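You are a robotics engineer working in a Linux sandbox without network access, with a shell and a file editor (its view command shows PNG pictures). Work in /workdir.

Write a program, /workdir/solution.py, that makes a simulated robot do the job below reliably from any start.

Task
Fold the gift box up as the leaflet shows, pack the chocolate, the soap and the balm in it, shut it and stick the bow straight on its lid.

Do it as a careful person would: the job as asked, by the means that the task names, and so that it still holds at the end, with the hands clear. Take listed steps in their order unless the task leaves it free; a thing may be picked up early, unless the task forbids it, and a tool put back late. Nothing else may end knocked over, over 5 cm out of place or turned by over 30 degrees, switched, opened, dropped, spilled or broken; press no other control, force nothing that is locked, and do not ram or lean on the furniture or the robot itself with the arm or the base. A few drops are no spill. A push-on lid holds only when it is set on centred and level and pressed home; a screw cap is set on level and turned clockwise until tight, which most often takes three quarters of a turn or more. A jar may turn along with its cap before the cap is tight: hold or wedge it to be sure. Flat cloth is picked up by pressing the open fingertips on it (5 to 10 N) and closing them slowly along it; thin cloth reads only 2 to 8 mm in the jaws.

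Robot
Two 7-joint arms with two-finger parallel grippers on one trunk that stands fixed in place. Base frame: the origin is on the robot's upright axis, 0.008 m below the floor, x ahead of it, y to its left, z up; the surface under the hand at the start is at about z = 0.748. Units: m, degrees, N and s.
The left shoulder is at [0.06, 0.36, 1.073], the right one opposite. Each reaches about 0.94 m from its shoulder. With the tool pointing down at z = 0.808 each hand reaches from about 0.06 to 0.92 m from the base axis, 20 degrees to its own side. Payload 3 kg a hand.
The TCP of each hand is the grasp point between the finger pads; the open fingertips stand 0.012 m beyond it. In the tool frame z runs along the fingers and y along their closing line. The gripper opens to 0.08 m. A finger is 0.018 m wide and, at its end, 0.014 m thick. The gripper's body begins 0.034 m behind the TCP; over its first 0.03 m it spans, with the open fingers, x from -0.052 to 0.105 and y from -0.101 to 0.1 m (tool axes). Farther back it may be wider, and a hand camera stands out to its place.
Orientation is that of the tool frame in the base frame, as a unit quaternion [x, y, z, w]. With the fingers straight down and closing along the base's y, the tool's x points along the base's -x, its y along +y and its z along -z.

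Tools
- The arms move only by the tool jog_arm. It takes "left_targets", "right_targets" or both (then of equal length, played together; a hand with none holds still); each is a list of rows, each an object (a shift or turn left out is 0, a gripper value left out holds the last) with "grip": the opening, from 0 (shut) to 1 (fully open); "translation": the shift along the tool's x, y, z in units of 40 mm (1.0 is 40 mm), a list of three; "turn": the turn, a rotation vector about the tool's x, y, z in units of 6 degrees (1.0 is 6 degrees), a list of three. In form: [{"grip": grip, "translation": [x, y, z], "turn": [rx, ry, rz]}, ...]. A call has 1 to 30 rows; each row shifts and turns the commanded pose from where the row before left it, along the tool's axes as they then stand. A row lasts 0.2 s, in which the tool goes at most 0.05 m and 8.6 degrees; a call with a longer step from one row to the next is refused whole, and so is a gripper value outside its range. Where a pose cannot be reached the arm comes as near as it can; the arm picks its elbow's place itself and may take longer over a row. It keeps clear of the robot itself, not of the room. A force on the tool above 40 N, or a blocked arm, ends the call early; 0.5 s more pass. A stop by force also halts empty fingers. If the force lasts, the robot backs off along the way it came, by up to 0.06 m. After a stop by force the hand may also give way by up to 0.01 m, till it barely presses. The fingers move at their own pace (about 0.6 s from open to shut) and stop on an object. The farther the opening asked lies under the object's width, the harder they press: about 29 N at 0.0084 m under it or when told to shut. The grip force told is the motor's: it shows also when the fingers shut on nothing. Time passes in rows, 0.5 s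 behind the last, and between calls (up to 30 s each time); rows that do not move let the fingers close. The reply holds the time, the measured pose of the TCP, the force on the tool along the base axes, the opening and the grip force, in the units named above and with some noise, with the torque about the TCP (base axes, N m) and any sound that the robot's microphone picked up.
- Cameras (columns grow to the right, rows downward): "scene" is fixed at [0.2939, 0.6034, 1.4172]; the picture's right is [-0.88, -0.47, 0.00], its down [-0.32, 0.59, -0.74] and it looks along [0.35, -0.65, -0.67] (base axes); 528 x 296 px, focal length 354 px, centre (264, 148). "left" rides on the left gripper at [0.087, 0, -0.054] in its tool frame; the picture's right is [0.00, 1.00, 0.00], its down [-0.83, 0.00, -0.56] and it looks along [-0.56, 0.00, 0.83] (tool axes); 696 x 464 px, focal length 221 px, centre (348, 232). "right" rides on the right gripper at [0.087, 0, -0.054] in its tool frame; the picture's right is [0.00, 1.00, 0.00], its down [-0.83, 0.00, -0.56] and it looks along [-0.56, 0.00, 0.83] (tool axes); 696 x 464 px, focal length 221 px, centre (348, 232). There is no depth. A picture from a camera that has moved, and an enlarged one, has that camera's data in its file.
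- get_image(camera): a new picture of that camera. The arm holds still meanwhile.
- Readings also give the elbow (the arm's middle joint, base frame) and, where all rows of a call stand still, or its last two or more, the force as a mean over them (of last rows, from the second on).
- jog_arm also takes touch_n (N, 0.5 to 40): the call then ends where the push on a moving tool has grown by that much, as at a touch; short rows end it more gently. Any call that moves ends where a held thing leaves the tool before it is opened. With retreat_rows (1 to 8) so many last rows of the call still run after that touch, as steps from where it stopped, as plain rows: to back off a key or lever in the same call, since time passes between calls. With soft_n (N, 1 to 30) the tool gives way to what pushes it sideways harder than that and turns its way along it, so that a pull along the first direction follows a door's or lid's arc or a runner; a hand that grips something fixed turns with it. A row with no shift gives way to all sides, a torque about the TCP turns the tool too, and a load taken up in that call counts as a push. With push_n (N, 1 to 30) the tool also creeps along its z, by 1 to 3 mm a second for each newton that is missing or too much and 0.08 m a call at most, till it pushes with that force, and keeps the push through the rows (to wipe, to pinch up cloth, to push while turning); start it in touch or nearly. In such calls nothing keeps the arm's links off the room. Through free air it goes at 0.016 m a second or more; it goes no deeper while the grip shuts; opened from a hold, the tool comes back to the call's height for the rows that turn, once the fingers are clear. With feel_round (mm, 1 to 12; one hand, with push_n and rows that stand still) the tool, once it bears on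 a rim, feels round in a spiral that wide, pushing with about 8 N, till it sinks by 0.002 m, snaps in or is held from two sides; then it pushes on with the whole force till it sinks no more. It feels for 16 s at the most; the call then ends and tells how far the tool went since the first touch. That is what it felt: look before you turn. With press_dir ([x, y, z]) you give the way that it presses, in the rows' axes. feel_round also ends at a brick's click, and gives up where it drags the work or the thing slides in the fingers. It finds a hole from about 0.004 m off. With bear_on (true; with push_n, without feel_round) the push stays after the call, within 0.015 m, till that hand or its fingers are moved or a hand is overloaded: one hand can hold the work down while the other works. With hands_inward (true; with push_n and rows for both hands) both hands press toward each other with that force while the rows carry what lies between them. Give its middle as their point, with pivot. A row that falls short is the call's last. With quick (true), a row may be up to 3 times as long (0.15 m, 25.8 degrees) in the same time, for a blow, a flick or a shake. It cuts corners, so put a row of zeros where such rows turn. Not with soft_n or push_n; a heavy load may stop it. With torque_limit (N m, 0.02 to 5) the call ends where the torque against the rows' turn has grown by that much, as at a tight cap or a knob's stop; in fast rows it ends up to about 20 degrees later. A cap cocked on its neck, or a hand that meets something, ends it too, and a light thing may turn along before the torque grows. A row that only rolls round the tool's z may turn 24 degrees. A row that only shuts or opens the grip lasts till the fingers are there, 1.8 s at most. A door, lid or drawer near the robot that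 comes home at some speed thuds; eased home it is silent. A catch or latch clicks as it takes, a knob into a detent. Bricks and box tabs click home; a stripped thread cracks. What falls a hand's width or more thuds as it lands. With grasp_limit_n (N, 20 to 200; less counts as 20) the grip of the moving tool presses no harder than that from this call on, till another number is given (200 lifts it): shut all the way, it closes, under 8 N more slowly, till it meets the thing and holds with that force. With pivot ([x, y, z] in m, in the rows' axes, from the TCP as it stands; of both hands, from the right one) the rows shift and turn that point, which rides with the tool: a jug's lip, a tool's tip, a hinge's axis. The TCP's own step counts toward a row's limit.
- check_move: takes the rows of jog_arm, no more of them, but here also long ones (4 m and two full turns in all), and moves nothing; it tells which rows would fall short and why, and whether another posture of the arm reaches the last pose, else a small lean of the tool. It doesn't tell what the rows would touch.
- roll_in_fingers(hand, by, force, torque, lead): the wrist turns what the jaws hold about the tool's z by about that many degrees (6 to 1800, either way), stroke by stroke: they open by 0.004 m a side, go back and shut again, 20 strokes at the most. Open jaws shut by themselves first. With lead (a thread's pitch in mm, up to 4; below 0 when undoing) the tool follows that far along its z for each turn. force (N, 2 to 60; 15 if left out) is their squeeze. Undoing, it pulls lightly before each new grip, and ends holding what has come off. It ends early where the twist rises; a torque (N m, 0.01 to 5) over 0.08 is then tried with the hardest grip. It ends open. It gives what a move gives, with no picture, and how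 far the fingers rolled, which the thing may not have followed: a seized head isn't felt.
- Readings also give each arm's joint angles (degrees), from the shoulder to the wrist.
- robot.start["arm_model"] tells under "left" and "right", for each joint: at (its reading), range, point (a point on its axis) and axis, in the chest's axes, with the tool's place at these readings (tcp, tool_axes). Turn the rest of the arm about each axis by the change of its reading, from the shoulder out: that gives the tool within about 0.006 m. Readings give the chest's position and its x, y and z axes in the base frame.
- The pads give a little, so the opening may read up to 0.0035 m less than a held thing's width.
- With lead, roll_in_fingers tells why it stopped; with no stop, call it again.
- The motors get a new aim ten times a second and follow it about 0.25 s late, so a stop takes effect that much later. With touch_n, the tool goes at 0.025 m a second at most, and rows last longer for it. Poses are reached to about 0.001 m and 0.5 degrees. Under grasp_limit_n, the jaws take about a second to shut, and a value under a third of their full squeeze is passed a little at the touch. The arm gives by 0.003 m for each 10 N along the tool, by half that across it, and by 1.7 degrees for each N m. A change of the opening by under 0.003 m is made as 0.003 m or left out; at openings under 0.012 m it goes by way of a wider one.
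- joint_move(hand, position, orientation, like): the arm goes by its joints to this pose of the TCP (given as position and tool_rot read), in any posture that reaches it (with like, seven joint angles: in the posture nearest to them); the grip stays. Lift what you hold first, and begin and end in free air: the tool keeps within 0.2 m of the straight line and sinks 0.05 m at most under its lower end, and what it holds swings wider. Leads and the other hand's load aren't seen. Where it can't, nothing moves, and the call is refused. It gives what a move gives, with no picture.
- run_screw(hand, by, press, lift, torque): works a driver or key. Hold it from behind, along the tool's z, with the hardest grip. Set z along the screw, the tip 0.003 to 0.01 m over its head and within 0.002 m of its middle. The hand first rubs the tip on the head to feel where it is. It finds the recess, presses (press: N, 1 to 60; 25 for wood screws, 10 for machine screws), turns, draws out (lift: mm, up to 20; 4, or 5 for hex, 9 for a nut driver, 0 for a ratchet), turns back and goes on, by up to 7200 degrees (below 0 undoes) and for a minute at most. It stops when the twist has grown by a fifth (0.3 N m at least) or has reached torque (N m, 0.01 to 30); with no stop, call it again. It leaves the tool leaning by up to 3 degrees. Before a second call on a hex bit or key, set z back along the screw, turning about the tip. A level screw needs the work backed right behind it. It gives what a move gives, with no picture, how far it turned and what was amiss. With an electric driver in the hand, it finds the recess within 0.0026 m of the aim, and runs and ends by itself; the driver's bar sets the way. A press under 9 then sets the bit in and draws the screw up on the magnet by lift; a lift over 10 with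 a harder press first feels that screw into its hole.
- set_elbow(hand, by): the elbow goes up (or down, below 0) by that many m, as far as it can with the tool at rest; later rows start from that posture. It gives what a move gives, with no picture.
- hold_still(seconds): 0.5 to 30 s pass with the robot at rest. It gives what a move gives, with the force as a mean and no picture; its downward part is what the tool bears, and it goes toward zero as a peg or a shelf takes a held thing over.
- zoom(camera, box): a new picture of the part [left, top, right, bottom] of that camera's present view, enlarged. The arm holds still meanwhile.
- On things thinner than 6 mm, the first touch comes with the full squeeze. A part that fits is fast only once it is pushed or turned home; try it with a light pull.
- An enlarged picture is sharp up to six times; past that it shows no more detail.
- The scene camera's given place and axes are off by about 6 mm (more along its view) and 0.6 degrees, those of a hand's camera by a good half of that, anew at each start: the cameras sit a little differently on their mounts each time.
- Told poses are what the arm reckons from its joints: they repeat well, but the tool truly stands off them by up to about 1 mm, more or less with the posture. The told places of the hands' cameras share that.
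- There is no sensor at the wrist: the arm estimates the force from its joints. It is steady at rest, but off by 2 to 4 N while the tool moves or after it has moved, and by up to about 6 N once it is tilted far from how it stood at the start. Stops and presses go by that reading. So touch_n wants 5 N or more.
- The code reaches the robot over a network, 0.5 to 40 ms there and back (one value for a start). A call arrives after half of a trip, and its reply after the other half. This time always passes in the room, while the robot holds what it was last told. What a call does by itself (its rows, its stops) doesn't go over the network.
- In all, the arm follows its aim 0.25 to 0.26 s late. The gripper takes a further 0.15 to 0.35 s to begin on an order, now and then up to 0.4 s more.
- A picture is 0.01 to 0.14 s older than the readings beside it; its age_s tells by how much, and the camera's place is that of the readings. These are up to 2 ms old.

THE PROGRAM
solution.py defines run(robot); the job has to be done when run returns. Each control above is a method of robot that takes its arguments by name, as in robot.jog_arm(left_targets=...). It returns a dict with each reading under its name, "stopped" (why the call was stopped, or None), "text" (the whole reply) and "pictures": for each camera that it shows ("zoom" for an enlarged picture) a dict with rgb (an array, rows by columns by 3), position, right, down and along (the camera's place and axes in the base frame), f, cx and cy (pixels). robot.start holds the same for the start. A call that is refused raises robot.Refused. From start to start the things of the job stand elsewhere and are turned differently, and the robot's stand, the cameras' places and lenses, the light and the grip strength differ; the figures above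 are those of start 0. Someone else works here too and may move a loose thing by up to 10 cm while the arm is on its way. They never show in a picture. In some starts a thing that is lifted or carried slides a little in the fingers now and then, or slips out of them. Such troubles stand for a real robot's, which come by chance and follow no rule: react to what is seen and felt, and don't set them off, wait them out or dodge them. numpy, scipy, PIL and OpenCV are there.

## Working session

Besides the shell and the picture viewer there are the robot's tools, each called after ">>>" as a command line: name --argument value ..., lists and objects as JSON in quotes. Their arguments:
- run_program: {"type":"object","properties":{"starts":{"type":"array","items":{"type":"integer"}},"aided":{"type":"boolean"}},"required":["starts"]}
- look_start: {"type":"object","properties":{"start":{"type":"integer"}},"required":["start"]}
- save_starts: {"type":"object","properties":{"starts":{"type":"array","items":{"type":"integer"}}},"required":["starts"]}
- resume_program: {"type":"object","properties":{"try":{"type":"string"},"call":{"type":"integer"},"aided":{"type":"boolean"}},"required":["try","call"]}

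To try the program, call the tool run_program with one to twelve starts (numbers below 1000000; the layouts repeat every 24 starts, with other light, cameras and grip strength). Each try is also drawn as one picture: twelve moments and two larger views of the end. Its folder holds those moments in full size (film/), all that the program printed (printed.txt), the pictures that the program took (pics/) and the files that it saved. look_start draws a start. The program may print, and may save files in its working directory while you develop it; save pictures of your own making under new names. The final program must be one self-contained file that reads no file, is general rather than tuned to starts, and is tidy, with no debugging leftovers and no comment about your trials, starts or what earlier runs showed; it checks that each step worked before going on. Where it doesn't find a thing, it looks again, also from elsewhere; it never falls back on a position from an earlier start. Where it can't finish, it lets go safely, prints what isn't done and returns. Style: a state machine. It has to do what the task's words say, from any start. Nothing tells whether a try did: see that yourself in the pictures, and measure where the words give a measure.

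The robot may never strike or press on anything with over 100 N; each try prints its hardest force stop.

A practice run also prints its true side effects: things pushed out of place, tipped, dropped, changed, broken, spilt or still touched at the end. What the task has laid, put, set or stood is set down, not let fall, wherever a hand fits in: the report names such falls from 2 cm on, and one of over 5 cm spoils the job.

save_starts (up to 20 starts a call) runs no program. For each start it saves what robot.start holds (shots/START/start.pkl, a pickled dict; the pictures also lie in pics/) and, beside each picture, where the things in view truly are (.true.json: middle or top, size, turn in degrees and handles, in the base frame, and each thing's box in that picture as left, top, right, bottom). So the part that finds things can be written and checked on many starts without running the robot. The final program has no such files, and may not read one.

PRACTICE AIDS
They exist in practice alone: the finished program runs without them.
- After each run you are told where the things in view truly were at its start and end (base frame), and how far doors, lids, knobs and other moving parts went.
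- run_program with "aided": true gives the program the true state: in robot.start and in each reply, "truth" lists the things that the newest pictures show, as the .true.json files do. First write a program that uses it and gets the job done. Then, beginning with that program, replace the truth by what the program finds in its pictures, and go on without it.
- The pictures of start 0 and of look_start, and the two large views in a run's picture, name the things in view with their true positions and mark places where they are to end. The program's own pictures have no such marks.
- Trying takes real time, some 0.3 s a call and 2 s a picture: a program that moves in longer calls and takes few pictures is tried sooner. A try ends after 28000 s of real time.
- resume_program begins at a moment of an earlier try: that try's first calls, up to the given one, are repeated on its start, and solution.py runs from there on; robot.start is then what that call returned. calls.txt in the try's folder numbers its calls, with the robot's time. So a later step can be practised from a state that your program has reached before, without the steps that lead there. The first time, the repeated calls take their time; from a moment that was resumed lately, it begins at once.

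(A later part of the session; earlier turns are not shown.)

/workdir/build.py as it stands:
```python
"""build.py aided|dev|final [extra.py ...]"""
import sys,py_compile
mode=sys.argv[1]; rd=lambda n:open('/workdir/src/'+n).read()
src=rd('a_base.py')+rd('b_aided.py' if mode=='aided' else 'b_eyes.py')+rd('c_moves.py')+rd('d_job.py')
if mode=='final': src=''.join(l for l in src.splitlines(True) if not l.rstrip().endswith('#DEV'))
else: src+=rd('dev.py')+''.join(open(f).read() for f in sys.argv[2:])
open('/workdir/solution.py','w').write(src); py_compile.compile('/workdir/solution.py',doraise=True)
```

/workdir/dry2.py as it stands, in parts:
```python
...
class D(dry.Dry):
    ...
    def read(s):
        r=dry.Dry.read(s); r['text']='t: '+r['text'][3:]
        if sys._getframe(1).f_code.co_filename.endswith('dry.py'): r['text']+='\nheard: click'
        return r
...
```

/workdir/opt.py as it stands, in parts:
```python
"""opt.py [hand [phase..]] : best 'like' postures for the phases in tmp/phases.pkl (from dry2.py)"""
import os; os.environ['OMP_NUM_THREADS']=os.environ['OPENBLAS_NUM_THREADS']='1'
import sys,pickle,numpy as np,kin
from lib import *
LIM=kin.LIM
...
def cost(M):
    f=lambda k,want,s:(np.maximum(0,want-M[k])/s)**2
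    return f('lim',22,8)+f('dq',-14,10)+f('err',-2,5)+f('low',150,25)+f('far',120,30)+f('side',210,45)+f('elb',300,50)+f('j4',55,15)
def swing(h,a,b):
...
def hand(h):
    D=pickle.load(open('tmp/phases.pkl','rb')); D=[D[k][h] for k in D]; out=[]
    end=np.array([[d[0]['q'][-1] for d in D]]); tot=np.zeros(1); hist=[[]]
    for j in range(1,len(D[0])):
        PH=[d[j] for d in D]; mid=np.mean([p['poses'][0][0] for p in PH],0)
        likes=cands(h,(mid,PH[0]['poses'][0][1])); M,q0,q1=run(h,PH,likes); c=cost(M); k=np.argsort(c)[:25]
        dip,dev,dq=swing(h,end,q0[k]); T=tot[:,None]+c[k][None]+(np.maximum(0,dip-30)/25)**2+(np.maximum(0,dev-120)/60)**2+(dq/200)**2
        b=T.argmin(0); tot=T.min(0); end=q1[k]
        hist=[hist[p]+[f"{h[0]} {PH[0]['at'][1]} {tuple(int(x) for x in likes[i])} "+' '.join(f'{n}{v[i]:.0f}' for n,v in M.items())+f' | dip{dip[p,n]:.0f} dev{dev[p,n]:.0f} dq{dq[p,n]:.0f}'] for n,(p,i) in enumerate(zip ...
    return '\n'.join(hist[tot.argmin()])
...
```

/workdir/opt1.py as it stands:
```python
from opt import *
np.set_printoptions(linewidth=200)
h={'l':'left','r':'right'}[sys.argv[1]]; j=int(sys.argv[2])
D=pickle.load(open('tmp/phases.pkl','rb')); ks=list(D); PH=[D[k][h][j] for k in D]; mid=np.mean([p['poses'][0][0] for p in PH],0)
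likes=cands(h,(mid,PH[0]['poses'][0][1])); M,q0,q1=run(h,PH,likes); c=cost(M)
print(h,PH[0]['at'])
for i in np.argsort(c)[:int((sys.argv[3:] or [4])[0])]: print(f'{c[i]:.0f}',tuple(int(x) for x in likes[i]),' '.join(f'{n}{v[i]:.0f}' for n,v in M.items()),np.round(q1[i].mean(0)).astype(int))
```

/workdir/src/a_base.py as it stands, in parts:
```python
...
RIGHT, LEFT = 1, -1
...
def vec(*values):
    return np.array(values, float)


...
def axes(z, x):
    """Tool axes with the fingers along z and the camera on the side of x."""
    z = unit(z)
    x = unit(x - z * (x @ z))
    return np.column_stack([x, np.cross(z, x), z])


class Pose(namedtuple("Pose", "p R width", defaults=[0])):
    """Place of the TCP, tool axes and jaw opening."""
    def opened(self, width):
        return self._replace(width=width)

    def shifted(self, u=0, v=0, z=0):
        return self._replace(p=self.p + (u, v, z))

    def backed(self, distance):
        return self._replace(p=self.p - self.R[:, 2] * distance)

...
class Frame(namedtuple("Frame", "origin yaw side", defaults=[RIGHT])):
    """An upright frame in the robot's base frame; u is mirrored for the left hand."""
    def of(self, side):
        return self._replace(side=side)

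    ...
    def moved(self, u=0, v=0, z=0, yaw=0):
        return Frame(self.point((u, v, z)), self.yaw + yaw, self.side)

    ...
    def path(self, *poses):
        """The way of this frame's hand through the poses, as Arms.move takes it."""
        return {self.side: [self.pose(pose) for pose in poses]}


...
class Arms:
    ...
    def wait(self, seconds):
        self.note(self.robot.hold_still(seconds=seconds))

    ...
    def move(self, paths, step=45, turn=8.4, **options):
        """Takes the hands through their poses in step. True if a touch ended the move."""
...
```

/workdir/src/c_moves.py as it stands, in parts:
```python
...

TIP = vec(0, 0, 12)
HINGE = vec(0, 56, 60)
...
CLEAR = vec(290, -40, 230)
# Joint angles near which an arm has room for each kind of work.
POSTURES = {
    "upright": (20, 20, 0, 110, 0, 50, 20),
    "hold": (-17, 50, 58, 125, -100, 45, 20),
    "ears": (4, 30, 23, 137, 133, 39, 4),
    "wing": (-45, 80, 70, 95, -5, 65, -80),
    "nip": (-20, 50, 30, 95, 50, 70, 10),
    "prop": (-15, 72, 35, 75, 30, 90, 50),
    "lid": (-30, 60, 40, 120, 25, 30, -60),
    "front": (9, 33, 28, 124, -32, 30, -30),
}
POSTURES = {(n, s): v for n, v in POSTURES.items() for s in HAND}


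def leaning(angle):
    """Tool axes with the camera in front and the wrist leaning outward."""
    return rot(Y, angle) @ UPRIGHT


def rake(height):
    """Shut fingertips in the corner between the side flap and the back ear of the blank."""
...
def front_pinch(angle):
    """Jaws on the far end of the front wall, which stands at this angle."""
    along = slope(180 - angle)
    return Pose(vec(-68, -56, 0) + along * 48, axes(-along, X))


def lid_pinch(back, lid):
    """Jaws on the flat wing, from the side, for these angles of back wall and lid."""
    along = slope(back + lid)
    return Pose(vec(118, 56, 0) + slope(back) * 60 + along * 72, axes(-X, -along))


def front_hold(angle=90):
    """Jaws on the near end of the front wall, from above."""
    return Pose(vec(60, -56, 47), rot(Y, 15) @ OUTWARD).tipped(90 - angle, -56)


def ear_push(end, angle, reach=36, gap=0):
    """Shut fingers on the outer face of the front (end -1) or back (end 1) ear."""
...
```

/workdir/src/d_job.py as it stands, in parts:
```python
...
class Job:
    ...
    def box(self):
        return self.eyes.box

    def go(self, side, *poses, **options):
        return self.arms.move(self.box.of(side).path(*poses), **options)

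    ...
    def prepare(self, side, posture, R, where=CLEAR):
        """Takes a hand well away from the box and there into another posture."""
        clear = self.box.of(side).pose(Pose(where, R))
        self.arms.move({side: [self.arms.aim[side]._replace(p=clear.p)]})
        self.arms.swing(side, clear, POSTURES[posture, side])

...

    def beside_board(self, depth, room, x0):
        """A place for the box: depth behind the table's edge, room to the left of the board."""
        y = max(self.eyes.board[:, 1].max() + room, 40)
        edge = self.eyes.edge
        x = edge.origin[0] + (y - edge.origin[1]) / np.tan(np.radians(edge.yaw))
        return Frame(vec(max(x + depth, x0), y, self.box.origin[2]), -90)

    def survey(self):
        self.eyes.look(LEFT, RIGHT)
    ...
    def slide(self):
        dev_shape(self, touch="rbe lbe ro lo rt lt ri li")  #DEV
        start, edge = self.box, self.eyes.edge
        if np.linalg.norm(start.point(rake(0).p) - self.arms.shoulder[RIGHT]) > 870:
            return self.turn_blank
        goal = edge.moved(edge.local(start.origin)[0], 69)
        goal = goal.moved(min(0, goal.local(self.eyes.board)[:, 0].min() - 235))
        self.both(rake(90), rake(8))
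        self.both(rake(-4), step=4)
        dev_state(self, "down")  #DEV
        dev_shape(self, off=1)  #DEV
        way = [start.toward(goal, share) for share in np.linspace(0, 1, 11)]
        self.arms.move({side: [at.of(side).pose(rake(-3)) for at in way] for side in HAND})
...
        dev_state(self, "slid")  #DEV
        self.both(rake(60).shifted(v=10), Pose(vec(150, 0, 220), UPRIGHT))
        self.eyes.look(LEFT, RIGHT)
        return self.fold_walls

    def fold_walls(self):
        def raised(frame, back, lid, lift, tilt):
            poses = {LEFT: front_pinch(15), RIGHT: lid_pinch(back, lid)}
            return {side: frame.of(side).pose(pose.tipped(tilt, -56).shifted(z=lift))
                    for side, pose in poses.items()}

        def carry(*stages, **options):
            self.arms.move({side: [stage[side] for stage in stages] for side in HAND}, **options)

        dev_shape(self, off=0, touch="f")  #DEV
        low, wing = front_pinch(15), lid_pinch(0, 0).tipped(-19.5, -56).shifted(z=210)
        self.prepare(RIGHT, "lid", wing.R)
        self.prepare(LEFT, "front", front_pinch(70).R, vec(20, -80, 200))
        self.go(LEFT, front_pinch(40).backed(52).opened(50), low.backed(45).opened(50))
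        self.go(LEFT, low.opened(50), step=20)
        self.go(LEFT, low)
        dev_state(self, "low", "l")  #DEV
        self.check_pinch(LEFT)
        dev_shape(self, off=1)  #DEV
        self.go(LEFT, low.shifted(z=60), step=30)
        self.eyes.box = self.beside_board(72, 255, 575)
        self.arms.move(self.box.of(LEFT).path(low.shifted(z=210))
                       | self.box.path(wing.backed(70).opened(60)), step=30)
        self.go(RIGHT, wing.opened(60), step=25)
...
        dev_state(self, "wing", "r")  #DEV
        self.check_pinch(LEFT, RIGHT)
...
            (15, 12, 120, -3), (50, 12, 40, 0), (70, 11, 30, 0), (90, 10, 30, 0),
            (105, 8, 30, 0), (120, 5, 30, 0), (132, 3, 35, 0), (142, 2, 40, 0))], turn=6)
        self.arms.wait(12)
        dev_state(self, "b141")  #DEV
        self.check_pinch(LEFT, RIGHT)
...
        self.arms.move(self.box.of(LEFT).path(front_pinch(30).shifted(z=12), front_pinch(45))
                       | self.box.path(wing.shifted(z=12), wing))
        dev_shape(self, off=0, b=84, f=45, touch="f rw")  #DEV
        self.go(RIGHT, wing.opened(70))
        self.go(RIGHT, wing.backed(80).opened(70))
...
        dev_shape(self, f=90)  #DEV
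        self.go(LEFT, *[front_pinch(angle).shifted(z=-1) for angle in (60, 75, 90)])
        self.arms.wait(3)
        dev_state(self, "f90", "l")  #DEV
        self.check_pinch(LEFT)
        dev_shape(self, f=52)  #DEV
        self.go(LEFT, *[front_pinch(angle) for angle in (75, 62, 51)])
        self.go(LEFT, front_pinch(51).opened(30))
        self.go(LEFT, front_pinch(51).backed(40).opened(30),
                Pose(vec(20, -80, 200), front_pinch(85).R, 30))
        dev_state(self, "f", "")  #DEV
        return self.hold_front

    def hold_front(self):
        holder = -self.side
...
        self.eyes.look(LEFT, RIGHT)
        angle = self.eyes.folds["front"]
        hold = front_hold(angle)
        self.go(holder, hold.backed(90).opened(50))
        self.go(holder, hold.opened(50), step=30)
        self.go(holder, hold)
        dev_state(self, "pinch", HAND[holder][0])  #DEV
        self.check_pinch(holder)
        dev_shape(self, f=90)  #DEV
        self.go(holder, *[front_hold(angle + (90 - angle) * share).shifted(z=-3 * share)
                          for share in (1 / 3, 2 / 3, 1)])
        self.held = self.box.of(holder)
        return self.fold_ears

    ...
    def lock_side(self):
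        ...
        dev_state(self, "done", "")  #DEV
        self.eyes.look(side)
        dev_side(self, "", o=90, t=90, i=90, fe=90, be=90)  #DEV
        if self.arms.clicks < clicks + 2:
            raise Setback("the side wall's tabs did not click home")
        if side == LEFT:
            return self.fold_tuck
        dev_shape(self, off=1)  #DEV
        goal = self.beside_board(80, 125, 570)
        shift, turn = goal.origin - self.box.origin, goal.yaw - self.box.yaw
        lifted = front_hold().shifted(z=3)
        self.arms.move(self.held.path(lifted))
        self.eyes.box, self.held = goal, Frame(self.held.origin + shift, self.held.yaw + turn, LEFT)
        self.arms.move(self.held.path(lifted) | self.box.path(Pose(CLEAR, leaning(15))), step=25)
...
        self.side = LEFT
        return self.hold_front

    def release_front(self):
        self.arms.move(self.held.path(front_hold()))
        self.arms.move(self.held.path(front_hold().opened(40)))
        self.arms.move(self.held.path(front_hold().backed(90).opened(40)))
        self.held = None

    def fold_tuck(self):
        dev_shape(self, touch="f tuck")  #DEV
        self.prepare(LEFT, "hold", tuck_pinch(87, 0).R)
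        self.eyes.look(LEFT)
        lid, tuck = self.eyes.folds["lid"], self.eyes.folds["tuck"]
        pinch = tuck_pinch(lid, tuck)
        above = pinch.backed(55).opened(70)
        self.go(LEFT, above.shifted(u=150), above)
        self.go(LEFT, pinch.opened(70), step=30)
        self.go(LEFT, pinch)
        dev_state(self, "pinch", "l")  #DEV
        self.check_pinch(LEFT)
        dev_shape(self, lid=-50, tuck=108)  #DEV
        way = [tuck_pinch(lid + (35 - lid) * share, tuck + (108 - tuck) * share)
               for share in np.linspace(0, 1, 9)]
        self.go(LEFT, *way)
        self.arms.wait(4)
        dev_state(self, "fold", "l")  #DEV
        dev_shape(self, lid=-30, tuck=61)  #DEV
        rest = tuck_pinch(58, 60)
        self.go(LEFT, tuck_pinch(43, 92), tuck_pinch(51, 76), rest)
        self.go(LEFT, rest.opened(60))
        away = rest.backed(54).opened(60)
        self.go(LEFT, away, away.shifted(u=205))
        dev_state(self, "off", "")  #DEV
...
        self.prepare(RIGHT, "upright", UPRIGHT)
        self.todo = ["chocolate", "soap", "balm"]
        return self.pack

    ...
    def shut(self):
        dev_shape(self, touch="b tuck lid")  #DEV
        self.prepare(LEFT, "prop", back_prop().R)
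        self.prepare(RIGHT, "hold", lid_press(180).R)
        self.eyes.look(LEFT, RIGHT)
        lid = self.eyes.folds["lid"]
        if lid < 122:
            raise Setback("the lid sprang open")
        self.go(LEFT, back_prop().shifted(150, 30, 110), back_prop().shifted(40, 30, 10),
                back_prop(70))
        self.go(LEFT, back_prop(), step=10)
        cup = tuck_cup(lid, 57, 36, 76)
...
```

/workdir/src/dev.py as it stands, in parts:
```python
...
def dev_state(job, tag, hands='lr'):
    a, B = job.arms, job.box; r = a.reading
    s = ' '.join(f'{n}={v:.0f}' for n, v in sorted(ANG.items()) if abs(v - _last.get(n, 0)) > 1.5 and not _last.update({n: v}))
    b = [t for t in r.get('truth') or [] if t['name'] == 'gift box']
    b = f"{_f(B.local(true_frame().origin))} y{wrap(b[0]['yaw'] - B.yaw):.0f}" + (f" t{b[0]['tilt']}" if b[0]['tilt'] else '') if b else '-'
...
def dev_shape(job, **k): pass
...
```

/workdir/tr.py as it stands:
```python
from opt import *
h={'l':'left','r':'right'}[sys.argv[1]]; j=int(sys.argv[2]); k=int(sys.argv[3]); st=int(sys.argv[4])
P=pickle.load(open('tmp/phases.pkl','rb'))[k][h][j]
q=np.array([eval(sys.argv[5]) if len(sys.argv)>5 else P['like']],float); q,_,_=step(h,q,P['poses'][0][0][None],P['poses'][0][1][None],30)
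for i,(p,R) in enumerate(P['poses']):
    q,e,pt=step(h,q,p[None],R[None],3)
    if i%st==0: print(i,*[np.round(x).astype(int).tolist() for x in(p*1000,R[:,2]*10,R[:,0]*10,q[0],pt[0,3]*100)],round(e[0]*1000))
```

```bash
cd /workdir && python3 - <<'E'
p='src/c_moves.py'; s=open(p).read()
s=s.replace('''    return Pose(vec(-68, -56, 0) + along * 48, axes(-along, X))''','''    return Pose(vec(-68, -56, 0) + along * 48, axes(X * PAR.get('skew',0.4) - along, X))''')
s=s.replace("axes(-X, -along))","axes(-X, along*PAR.get('cam',-1)))")
s=s.replace("TIP = vec","import os\nPAR=eval(os.environ.get('PAR','{}'))\nTIP = vec")
open(p,'w').write(s)
p='src/d_job.py'; s=open(p).read()
s=s.replace('''        self.eyes.box = self.beside_board(72, 255, 575)
        self.arms.move(self.box.of(LEFT).path(low.shifted(z=210))
                       | self.box.path(wing.backed(70).opened(60)), step=30)
''','''        goal = self.beside_board(72, 250, PAR.get('x1',600))
        self.eyes.box = Frame(vec(560, 130, goal.origin[2]), -90)
        self.arms.move(self.box.of(LEFT).path(low.shifted(z=210))
                       | self.box.path(wing.backed(70).opened(60)), step=30)
''')
s=s.replace('''        carry(*[raised(self.box, *stage) for stage in (
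            (15, 12, 120, -3),''','''        self.eyes.box = goal
        carry(raised(goal.moved(v=-30), 15, 12, 120, -3), *[raised(goal, *stage) for stage in (
           ''')
s=s.replace('''        self.go(LEFT, front_pinch(51).backed(40).opened(30),
                Pose(vec(20, -80, 200), front_pinch(85).R, 30))''','''        self.go(LEFT, front_pinch(51).backed(40).opened(30))''')
s=s.replace('''front_pinch(70).R, vec(20, -80, 200))''','''front_pinch(70).R, vec(-50, -40, 180))''')
s=s.replace('''        self.prepare(holder, "hold", front_hold(50 if holder == LEFT else 90).R)
        self.prepare(self.side, "ears", ear_push(-1, 0).R)
''','''        self.prepare(self.side, "ears", ear_push(-1, 0).R)
        self.prepare(holder, "hold", front_hold(70).R, vec(40, -100, 190))
''')
s=s.replace('''        dev_shape(self, off=0)  #DEV
        self.release_front()
''','''        dev_shape(self, off=0)  #DEV
        self.release_front()
        if PAR.get('stop'): return None
''')
open(p,'w').write(s)
E
for P in "skew=0.0,cam=1,x1=600" "skew=0.45,cam=-1,x1=620"; do echo $P; export PAR="dict(stop=1,$P)"; python3 dry2.py 0 2 7 15 18 19 20 23 >/dev/null; for a in "l 1" "r 1" "l 2" "r 2"; do python3 opt1.py $a 2; done; done
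```

```text
skew=0.0,cam=1,x1=600
left (103, 'fold_walls')
191 (110, -61, -87, 147, -92, 63, -8) lim0 dq-36 err-65 low167 far345 side9 elb288 j4113 J1 @6 /88 s0 dq@86 [ 125  -13 -116  146 -137   17   46]
219 (-71, 58, 93, 147, -91, 61, -8) lim0 dq-36 err-70 low176 far348 side16 elb266 j4114 J5 @62 /88 s7 dq@86 [ -41    0   49  146 -134    6   49]
right (102, 'fold_walls')
29882 (-70, 91, 79, 147, 11, 13, -182) lim0 dq-36 err-866 low65 far200 side150 elb271 j457 J2 @18 /68 s0 dq@41 [ -42   96   69  123 -117  -14 -172]
30059 (-68, 84, 82, 146, 35, 16, -199) lim0 dq-36 err-869 low66 far200 side149 elb271 j457 J2 @18 /68 s0 dq@44 [ -41   96   69  123 -109  -15 -182]
left (150, 'hold_front')
6 (88, -65, -89, 151, -88, 46, -29) lim13 dq-18 err-2 low152 far302 side118 elb535 j4116 J2 @7 /41 s1 dq@3 [111 -67 -98 137 -72  55 -30]
6 (-92, 68, 91, 151, -89, 48, -29) lim11 dq-17 err-1 low151 far302 side118 elb541 j4115 J2 @7 /41 s1 dq@3 [-69  70  82 137 -74  57 -29]
right (149, 'hold_front')
19 (-1, 7, 27, 134, 107, 31, 44) lim13 dq-19 err-2 low174 far208 side125 elb115 j447 J5 @7 /141 s1 dq@127 [ 26  -1  -9 137  22  41   1]
19 (-25, 11, 53, 133, 106, 27, 42) lim10 dq-20 err-6 low173 far211 side135 elb120 j447 J5 @7 /141 s1 dq@22 [ 13  -1   4 137  22  41   1]
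skew=0.45,cam=-1,x1=620
left (103, 'fold_walls')
44 (-52, 80, 96, 139, -99, 110, -1) lim0 dq-12 err-1 low155 far325 side-60 elb258 j498 J5 @10 /88 s2 dq@4 [ -71   64   94  150 -113   91    3]
46 (-53, 57, 92, 139, -87, 90, 0) lim12 dq-21 err-6 low161 far326 side-76 elb211 j498 J4 @5 /88 s2 dq@86 [ -74   34   95  148 -101   64   10]
right (102, 'fold_walls')
15 (-68, 82, 82, 145, 39, 17, -22) lim0 dq-12 err-7 low167 far182 side302 elb209 j429 J2 @35 /68 s2 dq@22 [ -57   69   76  126   50   34 -131]
15 (-70, 93, 78, 147, 5, 12, 2) lim0 dq-12 err-7 low158 far182 side302 elb209 j429 J2 @30 /68 s7 dq@22 [ -57   69   76  126   50   34 -131]
left (150, 'hold_front')
5 (91, -59, -91, 148, -84, 40, -31) lim17 dq-19 err-3 low155 far286 side116 elb519 j4112 J2 @7 /41 s1 dq@2 [ 112  -60 -100  137  -67   49  -32]
5 (-89, 63, 89, 148, -86, 43, -30) lim14 dq-18 err-2 low153 far285 side117 elb529 j4111 J2 @7 /41 s1 dq@3 [-68  64  81 137 -69  52 -30]
right (149, 'hold_front')
32 (20, 9, 5, 131, 106, 34, 47) lim13 dq-25 err-14 low170 far189 side112 elb109 j423 J2 @121 /141 s1 dq@127 [ 45  -1 -28 137  21  41   2]
38 (-49, 50, 86, 127, 90, -7, 34) lim10 dq-28 err-20 low166 far196 side138 elb126 j418 J2 @122 /141 s1 dq@22 [  9  -1   8 137  22  41   1]
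```

```bash
cd /workdir && python3 - <<'E'
p='src/c_moves.py'; s=open(p).read()
s=s.replace("axes(-X, along*PAR.get('cam',-1)))","axes(-X - along*PAR.get('ls',0), -along))")
open(p,'w').write(s)
E
for P in "skew=0.45,ls=0.35,x1=590" "skew=0.55,ls=-0.2,x1=575"; do echo $P; export PAR="dict(stop=1,$P)"; python3 dry2.py 0 2 7 15 18 19 20 23 >/dev/null; for a in "l 1" "r 1" "r 2"; do python3 opt1.py $a 3; done; done; python3 tr.py r 2 2 7 "(0, 7, 27, 134, 107, 31, 44)" | tr -d ' '
```

```text
skew=0.45,ls=0.35,x1=590
left (103, 'fold_walls')
44 (-52, 80, 96, 139, -99, 110, -1) lim0 dq-12 err-1 low186 far349 side-60 elb258 j4103 J5 @10 /89 s2 dq@4 [ -73   65   97  155 -112   93    5]
50 (-53, 57, 92, 139, -87, 90, 0) lim12 dq-21 err-13 low186 far351 side-76 elb211 j4104 J4 @5 /89 s2 dq@87 [ -79   37  101  153 -101   68   11]
60 (3, 2, 27, 142, -50, 43, -16) lim16 dq-23 err-13 low181 far367 side-88 elb142 j4107 J4 @13 /89 s2 dq@1 [  2  -6  17 153 -86  34  14]
right (102, 'fold_walls')
4952 (-47, 46, 61, 129, 62, 68, -36) lim0 dq-28 err-353 low105 far124 side223 elb162 j414 J2 @44 /69 s6 dq@11 [-50  69  63 120  30  28 -97]
5524 (64, 42, -57, 128, 107, 128, -41) lim0 dq-29 err-372 low138 far123 side172 elb36 j414 J5 @47 /69 s1 dq@11 [  68   58  -76  101  120   97 -121]
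16378 (80, 72, -75, 132, 142, 152, -22) lim0 dq-36 err-641 low131 far127 side144 elb35 j412 J5 @45 /69 s7 dq@49 [  66   63  -43  102   87   99 -119]
right (149, 'hold_front')
20 (8, 6, 18, 136, 109, 33, 44) lim12 dq-17 err-1 low177 far216 side121 elb109 j452 J5 @7 /141 s1 dq@127 [ 34  -1 -16 137  21  41   1]
24 (33, 5, -6, 136, 109, 35, 45) lim14 dq-17 err-1 low175 far215 side106 elb91 j451 J5 @7 /141 s1 dq@127 [ 62  -1 -45 137  20  41   2]
27 (-27, 9, 54, 135, 107, 28, 42) lim8 dq-21 err-16 low175 far220 side136 elb119 j453 J5 @7 /141 s1 dq@23 [ 11  -1   6 137  22  41   1]
skew=0.55,ls=-0.2,x1=575
left (103, 'fold_walls')
46 (-48, 83, 97, 137, -100, 118, 0) lim4 dq-11 err-0 low185 far361 side-76 elb256 j4103 J5 @11 /87 s2 dq@4 [ -70   70   97  156 -112  104    6]
48 (-49, 66, 93, 137, -91, 103, 1) lim13 dq-15 err-1 low184 far362 side-88 elb220 j4103 J4 @86 /87 s1 dq@85 [ -73   51   99  155 -103   87   11]
61 (2, 4, 30, 140, -51, 50, -14) lim15 dq-21 err-9 low178 far379 side-101 elb138 j4106 J4 @86 /87 s1 dq@2 [  1  -7  21 154 -81  40  13]
right (102, 'fold_walls')
7 (-60, 40, 79, 144, 99, 42, -56) lim1 dq-10 err-0 low147 far224 side283 elb286 j464 J7 @45 /68 s2 dq@1 [ -56   61   70  130   71   50 -150]
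7 (-64, 55, 83, 143, 93, 28, -58) lim1 dq-9 err-0 low142 far226 side283 elb296 j465 J2 @46 /68 s7 dq@63 [ -61   75   76  132   58   38 -144]
8 (-52, 23, 69, 145, 105, 57, -53) lim0 dq-13 err-1 low151 far223 side284 elb274 j464 J7 @46 /68 s0 dq@45 [ -53   56   67  130   75   55 -152]
right (149, 'hold_front')
23 (18, 4, 9, 138, 111, 33, 43) lim10 dq-15 err-1 low179 far228 side116 elb100 j459 J5 @7 /140 s1 dq@127 [ 43  -1 -25 137  21  41   2]
25 (35, 4, -8, 138, 111, 34, 44) lim12 dq-15 err-1 low178 far228 side105 elb86 j458 J5 @7 /140 s1 dq@127 [ 64  -2 -46 137  20  41   2]
31 (61, 4, -34, 138, 111, 36, 44) lim12 dq-15 err-1 low173 far230 side89 elb62 j456 J5 @7 /140 s1 dq@127 [108  20 -93 135  45  51 -15]
0[535,6,962][4,8,-5][2,5,8][6,12,31,129,119,23,37][19,-30,137]0
7[491,167,775][4,8,-5][2,5,8][30,47,21,103,156,23,-2][29,-19,123]0
14[548,210,775][4,8,-5][2,5,8][31,57,22,83,147,13,5][31,-18,118]0
21[551,117,775][4,8,-5][2,5,8][20,49,24,101,142,22,5][32,-23,123]0
28[631,158,773][1,9,-4][-1,4,9][17,63,26,82,92,34,30][35,-23,115]0
35[603,214,773][1,9,-4][-1,4,9][22,66,28,78,95,29,30][34,-21,114]0
42[581,100,803][1,9,-5][0,5,9][12,48,28,102,93,30,30][33,-27,123]0
49[540,60,767][2,6,-8][3,7,6][21,45,24,106,110,6,35][31,-23,124]0
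56[540,100,770][2,6,-8][3,7,6][23,48,26,101,106,2,41][31,-21,123]0
63[540,196,838][2,6,-8][3,7,6][39,45,17,98,69,3,89][26,-17,124]0
70[555,56,862][0,7,-7][0,7,7][4,35,35,116,64,21,62][29,-29,129]0
77[700,131,862][0,10,-3][0,3,10][3,65,39,76,67,40,52][37,-29,115]0
84[655,176,862][0,10,-3][0,3,10][5,65,42,80,71,34,47][37,-28,115]0
91[650,115,866][-1,9,-4][-4,4,9][3,56,36,87,57,40,40][36,-30,120]0
98[592,77,863][-1,5,-8][-10,2,2][13,39,26,104,30,31,20][30,-27,127]0
105[575,138,821][0,4,-9][-10,0,0][27,45,18,99,19,23,22][30,-21,124]0
112[575,223,792][0,3,-9][-10,0,0][40,57,9,78,12,32,35][29,-15,118]0
119[575,213,764][0,0,-10][-10,0,0][50,66,-2,60,3,54,47][27,-12,113]0
126[575,213,832][0,0,-10][-10,0,0][50,58,-3,64,3,58,47][26,-12,117]0
133[540,24,922][0,3,-10][-10,0,0][32,19,6,119,18,34,22][21,-26,134]0
```

```bash
cd /workdir && python3 - <<'E'
p='src/c_moves.py'; s=open(p).read()
s=s.replace("-X - along*PAR.get('ls',0)","along * 0.15 - X").replace("X * PAR.get('skew',0.4)","X * 0.5").replace("import os\nPAR=eval(os.environ.get('PAR','{}'))\n","")
open(p,'w').write(s)
p='src/d_job.py'; s=open(p).read()
s=s.replace("PAR.get('x1',600)","575").replace("        if PAR.get('stop'): return None\n","")
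s=s.replace("(105, 8, 30, 0), (120, 5, 30, 0), (132, 3, 35, 0), (142, 2, 40, 0))","(105, 8, 35, -2), (120, 5, 42, -5), (132, 3, 50, -8), (142, 2, 55, -10))")
s=s.replace('''        carry(*[raised(self.box, back, 2, lift, 0)
                for back, lift in ((125, 35), (110, 30), (95, 25), (84, 25))])''','''        carry(*[raised(goal, *stage) for stage in (
            (125, 2, 45, -6), (110, 2, 35, -3), (95, 2, 25, 0), (84, 2, 25, 0))])''')
open(p,'w').write(s)
E
python3 dry2.py >/dev/null; sed -i "s/f('side',210,45)/np.minimum(f('side',210,45),8)/" opt.py; python3 opt.py
```

```text
l fold_walls (-47, 68, 93, 135, -92, 103, 1) lim12 dq-14 err-1 low187 far361 side-86 elb228 j4100 J5 @11 /86 s7 dq@83 | dip139 dev211 dq99
l hold_front (-92, 64, 93, 155, -89, 45, -24) lim11 dq-19 err-2 low151 far323 side118 elb529 j4119 J4 @3 /46 s10 dq@3 | dip27 dev31 dq49
l hold_front (-110, 62, 87, 151, -10, 25, 99) lim1 dq-11 err-0 low124 far309 side155 elb447 j4104 J7 @63 /115 s3 dq@42 | dip0 dev39 dq157
l fold_tuck (-88, 73, 100, 132, -68, 88, -45) lim21 dq-15 err-1 low281 far266 side115 elb454 j494 J5 @20 /36 s2 dq@21 | dip1 dev10 dq75
l fold_wings (-95, 84, 85, 123, -18, 74, -59) lim6 dq-20 err-6 low201 far223 side111 elb241 j487 J2 @8 /46 s9 dq@20 | dip34 dev40 dq76
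l insert_wings (-77, 47, 60, 116, 27, 88, 27) lim25 dq-9 err-0 low217 far192 side218 elb502 j474 J2 @5 /59 s2 dq@5 | dip28 dev32 dq44
l shut (-61, 26, 45, 117, 30, 87, 42) lim30 dq-10 err-0 low174 far193 side233 elb423 j479 J2 @13 /24 s9 dq@13 | dip17 dev18 dq48
r fold_walls (-9, 10, 21, 144, 106, 75, -47) lim5 dq-11 err-0 low167 far216 side273 elb231 j463 J7 @45 /66 s19 dq@61 | dip48 dev84 dq127
r hold_front (7, 2, 18, 140, 108, 35, 44) lim9 dq-18 err-1 low180 far228 side119 elb108 j459 J5 @7 /146 s2 dq@65 | dip15 dev24 dq196
r hold_front (-10, 18, 50, 134, -55, 15, -6) lim34 dq-12 err-1 low222 far326 side176 elb285 j494 J4 @0 /33 s0 dq@1 | dip27 dev31 dq82
r fold_tuck (-69, 57, 96, 131, -61, 73, 59) lim16 dq-13 err-0 low222 far158 side83 elb204 j456 J2 @18 /160 s23 dq@14 | dip0 dev17 dq118
r fold_wings (-83, 90, 84, 133, -28, 54, -46) lim0 dq-19 err-8 low188 far222 side117 elb162 j487 J2 @8 /46 s1 dq@33 | dip20 dev32 dq109
r insert_wings (-74, 61, 74, 127, 22, 62, 37) lim17 dq-12 err-0 low190 far196 side239 elb386 j482 J2 @15 /59 s2 dq@5 | dip19 dev21 dq47
r shut (-79, 60, 99, 148, -104, 60, -6) lim23 dq-10 err-0 low241 far420 side80 elb240 j491 J4 @1 /44 s19 dq@8 | dip41 dev66 dq111
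r shut (-71, 42, 94, 133, -49, 62, 52) lim14 dq-16 err-0 low231 far117 side103 elb252 j438 J2 @20 /87 s22 dq@16 | dip13 dev18 dq60
```

```bash
cd /workdir && for a in "l 1 5" "l 3 3" "l 5 4" "r 1 3" "r 4 4" "r 5 4" "r 8 3"; do python3 opt1.py $a; done; python3 tr.py r 5 2 4 "(-83, 75, 83, 136, -10, 49, -60)" | tr -d ' '
```

```text
left (103, 'fold_walls')
12 (-47, 68, 93, 135, -92, 103, 1) lim12 dq-14 err-1 low187 far361 side-86 elb228 j4100 J5 @11 /86 s7 dq@83 [ -69   52   99  154 -103   87   12]
16 (-46, 83, 97, 136, -100, 116, 0) lim1 dq-11 err-0 low187 far361 side-78 elb261 j4100 J5 @11 /86 s7 dq@4 [ -67   70   97  155 -111  103    8]
22 (-13, 6, 46, 138, -52, 50, -13) lim15 dq-22 err-12 low182 far374 side-95 elb153 j4102 J4 @83 /86 s18 dq@1 [-11  -8  36 154 -78  37  13]
23 (5, 5, 29, 139, -50, 49, -14) lim15 dq-22 err-11 low181 far379 side-95 elb139 j4103 J4 @84 /86 s2 dq@2 [  5  -7  20 153 -80  39  13]
26 (30, 4, 4, 139, -48, 47, -15) lim15 dq-22 err-9 low179 far388 side-97 elb113 j4104 J4 @84 /86 s2 dq@2 [ 30  -6  -5 153 -81  41  14]
left (149, 'hold_front')
5 (-73, -2, 54, 144, 75, 63, 43) lim24 dq-15 err-1 low180 far278 side110 elb275 j4102 J4 @3 /115 s0 dq@22 [-18  -4  13 139  21  48 -20]
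6 (71, -56, -91, 151, 4, 25, 89) lim6 dq-11 err-0 low139 far305 side150 elb409 j4105 J1 @104 /115 s19 dq@111 [ 80 -41 -84 138 -33  52  19]
7 (-43, -1, 25, 144, 75, 61, 43) lim24 dq-11 err-0 low185 far271 side99 elb252 j4101 J4 @3 /115 s0 dq@22 [ -3  -4  -3 139  20  48 -19]
left (345, 'fold_wings')
11 (-95, 84, 85, 123, -18, 74, -59) lim6 dq-20 err-6 low201 far223 side111 elb241 j487 J2 @8 /46 s9 dq@20 [-101   55   88  137  -14   52    1]
22 (-30, 19, 9, 120, 48, 93, -113) lim35 dq-24 err-9 low256 far203 side18 elb138 j485 J6 @24 /46 s2 dq@32 [-39   4  24 133  46  67 -44]
22 (-8, 19, -15, 119, 53, 98, -116) lim37 dq-20 err-6 low260 far198 side1 elb123 j484 J4 @37 /46 s18 dq@20 [ -7   3  -9 133  48  68 -45]
23 (-92, 61, 78, 124, 4, 71, -78) lim12 dq-25 err-14 low222 far221 side58 elb175 j488 J6 @33 /46 s19 dq@20 [-98  25  85 136  23  54 -27]
right (102, 'fold_walls')
4 (-55, 26, 69, 144, 98, 58, -50) lim6 dq-11 err-1 low162 far217 side272 elb274 j463 J7 @44 /66 s7 dq@61 [ -55   49   65  131   76   58 -150]
5 (-39, 16, 53, 144, 102, 68, -49) lim5 dq-11 err-0 low165 far216 side273 elb262 j462 J7 @43 /66 s1 dq@61 [ -43   36   52  131   85   71 -152]
6 (-65, 50, 81, 143, 86, 36, -51) lim3 dq-11 err-0 low153 far220 side272 elb291 j464 J2 @44 /66 s21 dq@61 [ -64   71   76  134   56   39 -141]
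right (293, 'fold_tuck')
12 (-69, 57, 96, 131, -61, 73, 59) lim16 dq-13 err-0 low222 far158 side83 elb204 j456 J2 @18 /160 s23 dq@14 [-68  60  96 131 -63  75  60]
12 (-71, 42, 94, 133, -49, 62, 52) lim21 dq-13 err-0 low221 far161 side82 elb195 j457 J2 @18 /160 s23 dq@14 [-71  42  93 132 -49  62  53]
14 (-43, -3, 61, 136, 3, 45, 16) lim28 dq-14 err-2 low220 far165 side76 elb175 j458 J2 @18 /160 s23 dq@123 [-51  -3  69 136   4  46  15]
15 (-20, -2, 38, 136, 1, 45, 17) lim30 dq-13 err-0 low219 far168 side70 elb165 j459 J2 @18 /160 s23 dq@14 [-21  -1  39 136   1  45  17]
right (345, 'fold_wings')
21 (-83, 90, 84, 133, -28, 54, -46) lim0 dq-19 err-8 low188 far222 side117 elb162 j487 J2 @8 /46 s1 dq@33 [-83  59  88 142 -24  35  21]
25 (-81, 76, 83, 134, -10, 50, -59) lim8 dq-20 err-10 low202 far223 side102 elb122 j488 J6 @35 /46 s1 dq@26 [-83  39  90 142  11  33  -4]
31 (12, 14, -15, 128, 67, 85, -111) lim35 dq-23 err-6 low253 far204 side64 elb66 j482 J5 @36 /46 s2 dq@33 [ 14   1  -8 138  60  55 -36]
32 (-79, 59, 81, 134, 11, 50, -75) lim7 dq-25 err-11 low218 far222 side90 elb100 j488 J6 @35 /46 s1 dq@45 [-78   7  85 139  54  49 -33]
right (430, 'shut')
9 (-71, 42, 94, 133, -49, 62, 52) lim14 dq-16 err-0 low231 far117 side103 elb252 j438 J2 @20 /87 s22 dq@16 [-23  46  72 110 -50  63  70]
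9 (-75, 20, 94, 135, -27, 50, 37) lim17 dq-16 err-0 low231 far119 side98 elb236 j439 J2 @20 /87 s22 dq@16 [-15  34  60 112 -36  55  62]
10 (-69, 57, 96, 131, -61, 73, 59) lim10 dq-16 err-0 low231 far116 side105 elb266 j437 J2 @20 /87 s22 dq@16 [-27  58  81 109 -62  72  75]
0[530,-119,962][-2,9,-4][-5,-4,-8][-69,76,81,134,-10,38,-57][25,-62,114]0
4[651,-24,894][-2,9,-4][-5,-4,-8][-40,84,73,101,-9,42,-58][35,-50,108]0
8[667,55,856][-2,9,-4][-5,-4,-8][-26,89,72,88,-9,41,-59][38,-43,105]0
12[662,58,861][0,8,-6][-7,-4,-6][-23,72,62,101,-7,17,-33][38,-41,114]0
16[650,71,871][3,5,-8][-8,-2,-5][8,44,30,107,1,2,1][32,-28,125]0
20[645,90,875][4,1,-9][-9,0,-4][56,41,-20,100,-2,20,42][23,-15,126]0
24[645,90,875][4,1,-9][-9,0,-4][57,41,-20,100,-1,20,41][23,-15,126]0
28[651,69,870][3,6,-8][-8,-3,-5][4,45,35,107,6,2,-8][33,-30,125]4
32[637,67,871][4,6,-7][-7,-3,-7][-2,49,42,113,4,-14,-19][34,-32,123]0
36[601,42,907][5,6,-7][-6,-3,-7][3,37,37,125,9,-24,-15][30,-30,129]0
40[595,-21,921][2,6,-7][-9,-1,-4][-29,38,60,129,8,2,-4][29,-41,130]0
44[560,-94,947][0,7,-7][-10,0,0][-54,38,76,134,17,23,-1][25,-48,131]0
```

```bash
cd /workdir && python3 - <<'E'
p='src/d_job.py'; s=open(p).read()
s=s.replace("self.box.origin[2]), -90)\n\n    def survey","self.box.origin[2]), min(y / 14, most) - 90)\n\n    def survey").replace("room, x0)","room, x0, most)").replace("250, 575)","250, 575, 6)").replace("80, 125, 570)","80, 115, 570, 12)")
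open(p,'w').write(s)
E
python3 dry2.py >/dev/null; sed -i "s|(np.maximum(0,dip-30)/25)\*\*2+(np.maximum(0,dev-120)/60)\*\*2|(np.maximum(0,dip-40)/70)**2+(np.maximum(0,dev-150)/150)**2|" opt.py; python3 opt.py
```

```text
l fold_walls (-47, 68, 93, 135, -92, 103, 1) lim12 dq-13 err-1 low185 far347 side-86 elb228 j496 J5 @11 /86 s7 dq@84 | dip139 dev211 dq99
l hold_front (-90, 61, 94, 155, -92, 45, -14) lim9 dq-19 err-2 low163 far335 side120 elb522 j4122 J4 @3 /47 s10 dq@3 | dip27 dev30 dq58
l hold_front (-71, -11, 54, 150, 83, 67, 42) lim16 dq-16 err-1 low184 far292 side104 elb272 j4110 J4 @3 /115 s18 dq@22 | dip87 dev175 dq143
l fold_tuck (88, -64, -79, 138, -62, 80, -42) lim15 dq-14 err-0 low302 far272 side116 elb438 j496 J4 @35 /36 s2 dq@22 | dip-0 dev165 dq104
l fold_wings (-6, 14, -16, 127, 54, 94, -117) lim30 dq-24 err-11 low261 far219 side-15 elb118 j496 J4 @45 /46 s2 dq@20 | dip-0 dev147 dq146
l insert_wings (88, -62, -106, 125, 13, 77, 38) lim20 dq-9 err-0 low194 far219 side210 elb543 j491 J2 @5 /59 s9 dq@5 | dip0 dev202 dq100
l shut (-3, 15, -17, 123, 47, 96, 30) lim41 dq-9 err-0 low191 far196 side196 elb307 j483 J2 @13 /24 s9 dq@13 | dip0 dev161 dq87
r fold_walls (-55, 26, 69, 144, 98, 58, -50) lim14 dq-12 err-1 low156 far200 side272 elb238 j447 J2 @29 /66 s2 dq@61 | dip78 dev99 dq120
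r hold_front (-38, 13, 61, 134, 92, 31, 46) lim21 dq-23 err-7 low168 far203 side137 elb118 j453 J5 @7 /147 s2 dq@22 | dip13 dev21 dq191
r hold_front (-26, 24, 64, 134, -65, 19, -5) lim31 dq-10 err-0 low223 far300 side180 elb326 j489 J2 @17 /33 s2 dq@1 | dip43 dev45 dq84
r fold_tuck (-67, 57, 93, 127, -61, 73, 54) lim16 dq-13 err-0 low222 far158 side84 elb220 j456 J2 @18 /160 s23 dq@14 | dip2 dev9 dq109
r fold_wings (-77, 76, 82, 126, -9, 56, -61) lim7 dq-19 err-8 low207 far153 side106 elb160 j462 J2 @8 /46 s2 dq@26 | dip15 dev43 dq118
r insert_wings (-56, 42, 56, 117, 40, 78, 24) lim12 dq-25 err-5 low206 far126 side220 elb310 j438 J2 @5 /59 s2 dq@5 | dip17 dev19 dq41
r shut (-79, 51, 95, 144, -101, 48, -10) lim25 dq-11 err-0 low236 far396 side84 elb273 j498 J4 @1 /44 s8 dq@5 | dip73 dev92 dq133
r shut (-68, 40, 89, 128, -47, 61, 46) lim14 dq-16 err-0 low231 far117 side103 elb261 j438 J2 @20 /87 s22 dq@16 | dip8 dev22 dq57
```

```bash
cd /workdir && python3 - <<'E'
p='src/d_job.py'; s=open(p).read()
s=s.replace("min(y / 14, most)","min(y / 30, 6)").replace("room, x0, most)","room, x0)").replace("575, 6)","575)").replace("570, 12)","570)")
s=s.replace('self.prepare(LEFT, "hold", tuck_pinch','self.prepare(LEFT, "tuck", tuck_pinch').replace('self.prepare(RIGHT, "hold", lid_press','self.prepare(RIGHT, "cup", lid_press').replace("vec(40, -100, 190)","vec(40, -80, 190)")
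open(p,'w').write(s)
p='src/c_moves.py'; s=open(p).read()
a=s.index('POSTURES = {'); b=s.index('def leaning')
s=s[:a]+'''POSTURES = {
    ("front", LEFT): (-47, 68, 93, 135, -92, 103, 1),
    ("hold", LEFT): (-90, 61, 94, 152, -92, 45, -14),
    ("ears", LEFT): (-43, -5, 25, 147, 78, 63, 43),
    ("tuck", LEFT): (-88, 65, 99, 135, -62, 80, -45),
    ("wing", LEFT): (-95, 82, 85, 125, -18, 74, -59),
    ("nip", LEFT): (-77, 47, 60, 118, 27, 88, 27),
    ("prop", LEFT): (-61, 26, 45, 119, 30, 87, 42),
    ("lid", RIGHT): (-55, 26, 69, 144, 98, 58, -50),
    ("ears", RIGHT): (-10, 6, 35, 136, 102, 33, 44),
    ("hold", RIGHT): (-26, 24, 64, 134, -65, 19, -5),
    ("upright", RIGHT): (-69, 50, 94, 130, -55, 67, 54),
    ("wing", RIGHT): (-80, 80, 83, 130, -15, 54, -56),
    ("nip", RIGHT): (-70, 55, 68, 122, 28, 68, 32),
    ("cup", RIGHT): (-79, 55, 97, 146, -102, 54, -8),
}


'''+s[b:]
open(p,'w').write(s)
E
python3 dry2.py; echo; python3 dry2.py -g 2 19 | grep -v -E "lock_side|pack|fold_ears|slide"; python3 build.py aided
```

```text
348 fold_wings rJ2:8(s2 x1)
349 fold_wings lJ2:7(s9 x22) rJ2:6(s2 x7)
350 fold_wings lJ2:7(s9 x22) rJ2:6(s2 x7)
t 401

105 fold_walls l.f-t/table:-29(s2 x2)
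106 fold_walls l.f-/rfe:0(s2 x2) l.f-t/table:-5(s2 x2)
113 fold_walls r.body/table:30(s2 x1)
115 fold_walls r.body/table:27(s2 x1)
116 fold_walls r.body/table:27(s2 x1)
120 fold_walls l.body/table:-48(s2 x1) r.body/table:29(s2 x1)
126 fold_walls l.body/table:-53(s2 x1)
129 fold_walls l.body/table:-47(s2 x1) r.cam/table:11(s2 x2)
132 fold_walls r.cam/table:11(s2 x2)
133 fold_walls r.brk/table:35(s2 x2) r.cam/table:-1(s2 x2) r.wrist/table:36(s2 x2)
136 fold_walls l.f+/rfe:-1(s2 x2) l.f-/rfe:1(s2 x2)
141 fold_walls l.f+/rfe:-0(s19 x2) l.f-/rfe:-1(s2 x2)
149 hold_front r.cam/table:27(s2 x2)
198 raise_side r.block/table:25(s19 x2)
201 raise_side r.block/table:28(s19 x2)
287 fold_tuck l.body/tuck:4(s2 x2)
348 fold_wings rJ2:8(s2 x1)
349 fold_wings lJ2:7(s19 x2) rJ2:6(s2 x1)
350 fold_wings lJ2:7(s19 x2) rJ2:6(s2 x1)
408 shut l.f+/lbe:-0(s19 x2)
t 391
```

```bash
cd /workdir && python3 - <<'E'
p='src/d_job.py'; s=open(p).read()
s=s.replace("        goal = self.beside_board(72, 250, 575)\n","        goal = self.box\n")
s=s.replace("raised(goal.moved(v=-30), 15, 12, 120, -3)","raised(goal.moved(v=-20), 15, 12, 130, -3)")
s=s.replace("(50, 12, 40, 0), (70, 11, 30, 0), (90, 10, 30, 0)","(50, 12, 60, 0), (70, 11, 50, 0), (90, 10, 45, 0)").replace("(105, 8, 35, -2), (120, 5, 42, -5)","(105, 8, 45, -2), (120, 5, 45, -5)")
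a=s.index("        carry(*[raised(goal, *stage) for stage in (\n            (125"); b=s.index("        dev_state(self, \"f90\"")
s=s[:a]+'''        carry(*[raised(goal, *stage) for stage in (
            (125, 2, 48, -6), (110, 2, 45, -3), (95, 2, 40, 0), (84, 2, 35, 0))])
        wing = lid_pinch(84, 2).shifted(z=35).opened(70)
        self.go(RIGHT, wing)
        self.go(RIGHT, wing.backed(70).shifted(z=20))
        dev_state(self, "b", "")  #DEV
        self.go(LEFT, low, step=10)
        dev_shape(self, off=0, b=84, f=90, touch="f rw")  #DEV
        self.go(LEFT, *[front_pinch(angle).shifted(z=-1) for angle in range(30, 91, 15)])
        self.eyes.box = self.beside_board(72, 250, 575)
        self.go(LEFT, front_pinch(90), step=15)
        self.arms.wait(2)
'''+s[b:]
open(p,'w').write(s)
p='src/c_moves.py'; s=open(p).read()
s=s.replace("vec(-68, -56, 0)","vec(-62, -56, 0)")
open(p,'w').write(s)
E
python3 dry2.py; echo; python3 dry2.py -g 2 19 | grep -E "walls"; python3 build.py aided; python3 opt1.py l 1 2;  python3 opt1.py r 1 2
```

```text
120 fold_walls lJ4:3(s7 x1) rJ7:0(s3 x19)
126 fold_walls rJ7:7(s3 x5)
136 fold_walls arms.fore/body:-49(s11 x3) arms.wr/body:-40(s11 x15)
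141 fold_walls arms.fore/body:-49(s11 x11) arms.wr/body:-40(s14 x13)
142 fold_walls arms.fore/body:-34(s7 x9)
143 fold_walls arms.fore/body:-18(s9 x7)
149 hold_front arms.fore/body:-9(s7 x3)
348 fold_wings rJ2:8(s2 x1)
349 fold_wings lJ2:7(s9 x22) rJ2:6(s2 x7)
350 fold_wings lJ2:7(s9 x22) rJ2:6(s2 x7)
t 403

105 fold_walls l.f-t/table:-29(s2 x2)
106 fold_walls l.f-t/table:-5(s2 x2)
113 fold_walls r.body/table:30(s2 x1)
115 fold_walls r.body/table:27(s2 x1)
116 fold_walls r.body/table:27(s2 x1)
120 fold_walls r.body/table:30(s2 x1) rJ7:1(s2 x2)
132 fold_walls l.f-t/table:-5(s2 x2)
134 fold_walls l.f-t/table:-1(s2 x2)
136 fold_walls l.body/lid:-24(s2 x2) l.body/rw:-29(s2 x2) l.body/tuck:3(s2 x2) l.wrist/lid:2(s2 x1) l.wrist/o.f+t:-1(s2 x2) l.wrist/rw:-6(s2 x1)
141 fold_walls l.wrist/o.f+t:1(s2 x1)
left (103, 'fold_walls')
12 (-43, 81, 96, 135, -97, 116, 6) lim7 dq-12 err-0 low214 far352 side-68 elb281 j4103 J4 @31 /95 s0 dq@4 [ -63   65   95  149 -108  100   12]
14 (-44, 36, 85, 136, -73, 77, 3) lim10 dq-15 err-2 low212 far359 side-90 elb200 j4104 J4 @31 /95 s0 dq@4 [-42   0  66 148 -79  43  16]
right (102, 'fold_walls')
5 (-67, 47, 80, 145, 82, 41, -49) lim4 dq-7 err-0 low180 far220 side288 elb341 j483 J2 @45 /60 s0 dq@1 [ -60   71   73  127   56   42 -139]
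7 (-57, 25, 68, 145, 94, 61, -49) lim1 dq-13 err-1 low193 far217 side289 elb317 j482 J7 @45 /60 s0 dq@45 [ -53   56   66  126   69   54 -146]
```

```bash
cd /workdir && python3 - <<'E'
p='src/d_job.py'; s=open(p).read()
s=s.replace('''wing.backed(70).shifted(z=20))
''','''wing.backed(70).shifted(z=20), Pose(CLEAR, lid_pinch(60, 0).R, 70))
''')
s=s.replace('''250, 575)
''','''250, 575)
        dev_shape(self)  #DEV
''')
s=s.replace("(120, 5, 45, -5), (132, 3, 50, -8), (142, 2, 55, -10)","(120, 5, 48, -6), (132, 3, 55, -10), (142, 2, 62, -14)").replace("(125, 2, 48, -6), (110, 2, 45, -3)","(125, 2, 52, -8), (110, 2, 45, -3)")
s=s.replace("self.go(LEFT, low.shifted(z=60), step=30)","self.go(LEFT, low.shifted(z=40), low.shifted(-20, 15, 100), step=30)")
open(p,'w').write(s)
p='src/c_moves.py'; s=open(p).read()
s=s.replace("(-55, 26, 69, 144, 98, 58, -50)","(-65, 42, 78, 145, 85, 45, -49)").replace("(-47, 68, 93, 135, -92, 103, 1)","(-45, 74, 94, 135, -94, 109, 4)")
open(p,'w').write(s)
E
python3 dry2.py | grep -v wings; echo; python3 dry2.py -g 2 19 | grep -E "walls"; python3 build.py aided
```

```text
105 fold_walls lJ5:6(s7 x1)
106 fold_walls lJ5:6(s7 x1)
110 fold_walls lJ5:8(s7 x1)
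120 fold_walls lJ4:3(s7 x4) rJ2:8(s7 x1) rJ7:1(s10 x8)
126 fold_walls rJ7:8(s10 x1)
132 fold_walls lJ5:6(s7 x1)
142 fold_walls arms.fl/body:-5(s7 x2) arms.fore/body:-7(s7 x2)
143 fold_walls arms.fore/body:-7(s7 x2)
144 fold_walls arms.fore/body:-27(s7 x4)
t 403

105 fold_walls l.f-t/table:-29(s2 x2)
106 fold_walls l.f-t/table:-5(s2 x2)
113 fold_walls r.body/table:30(s2 x1)
115 fold_walls r.body/table:27(s2 x1)
116 fold_walls r.body/table:27(s2 x1)
120 fold_walls lJ4:8(s2 x1) r.body/table:30(s2 x1)
132 fold_walls l.f-t/table:-5(s2 x2)
134 fold_walls l.f-t/table:-1(s2 x2)
```

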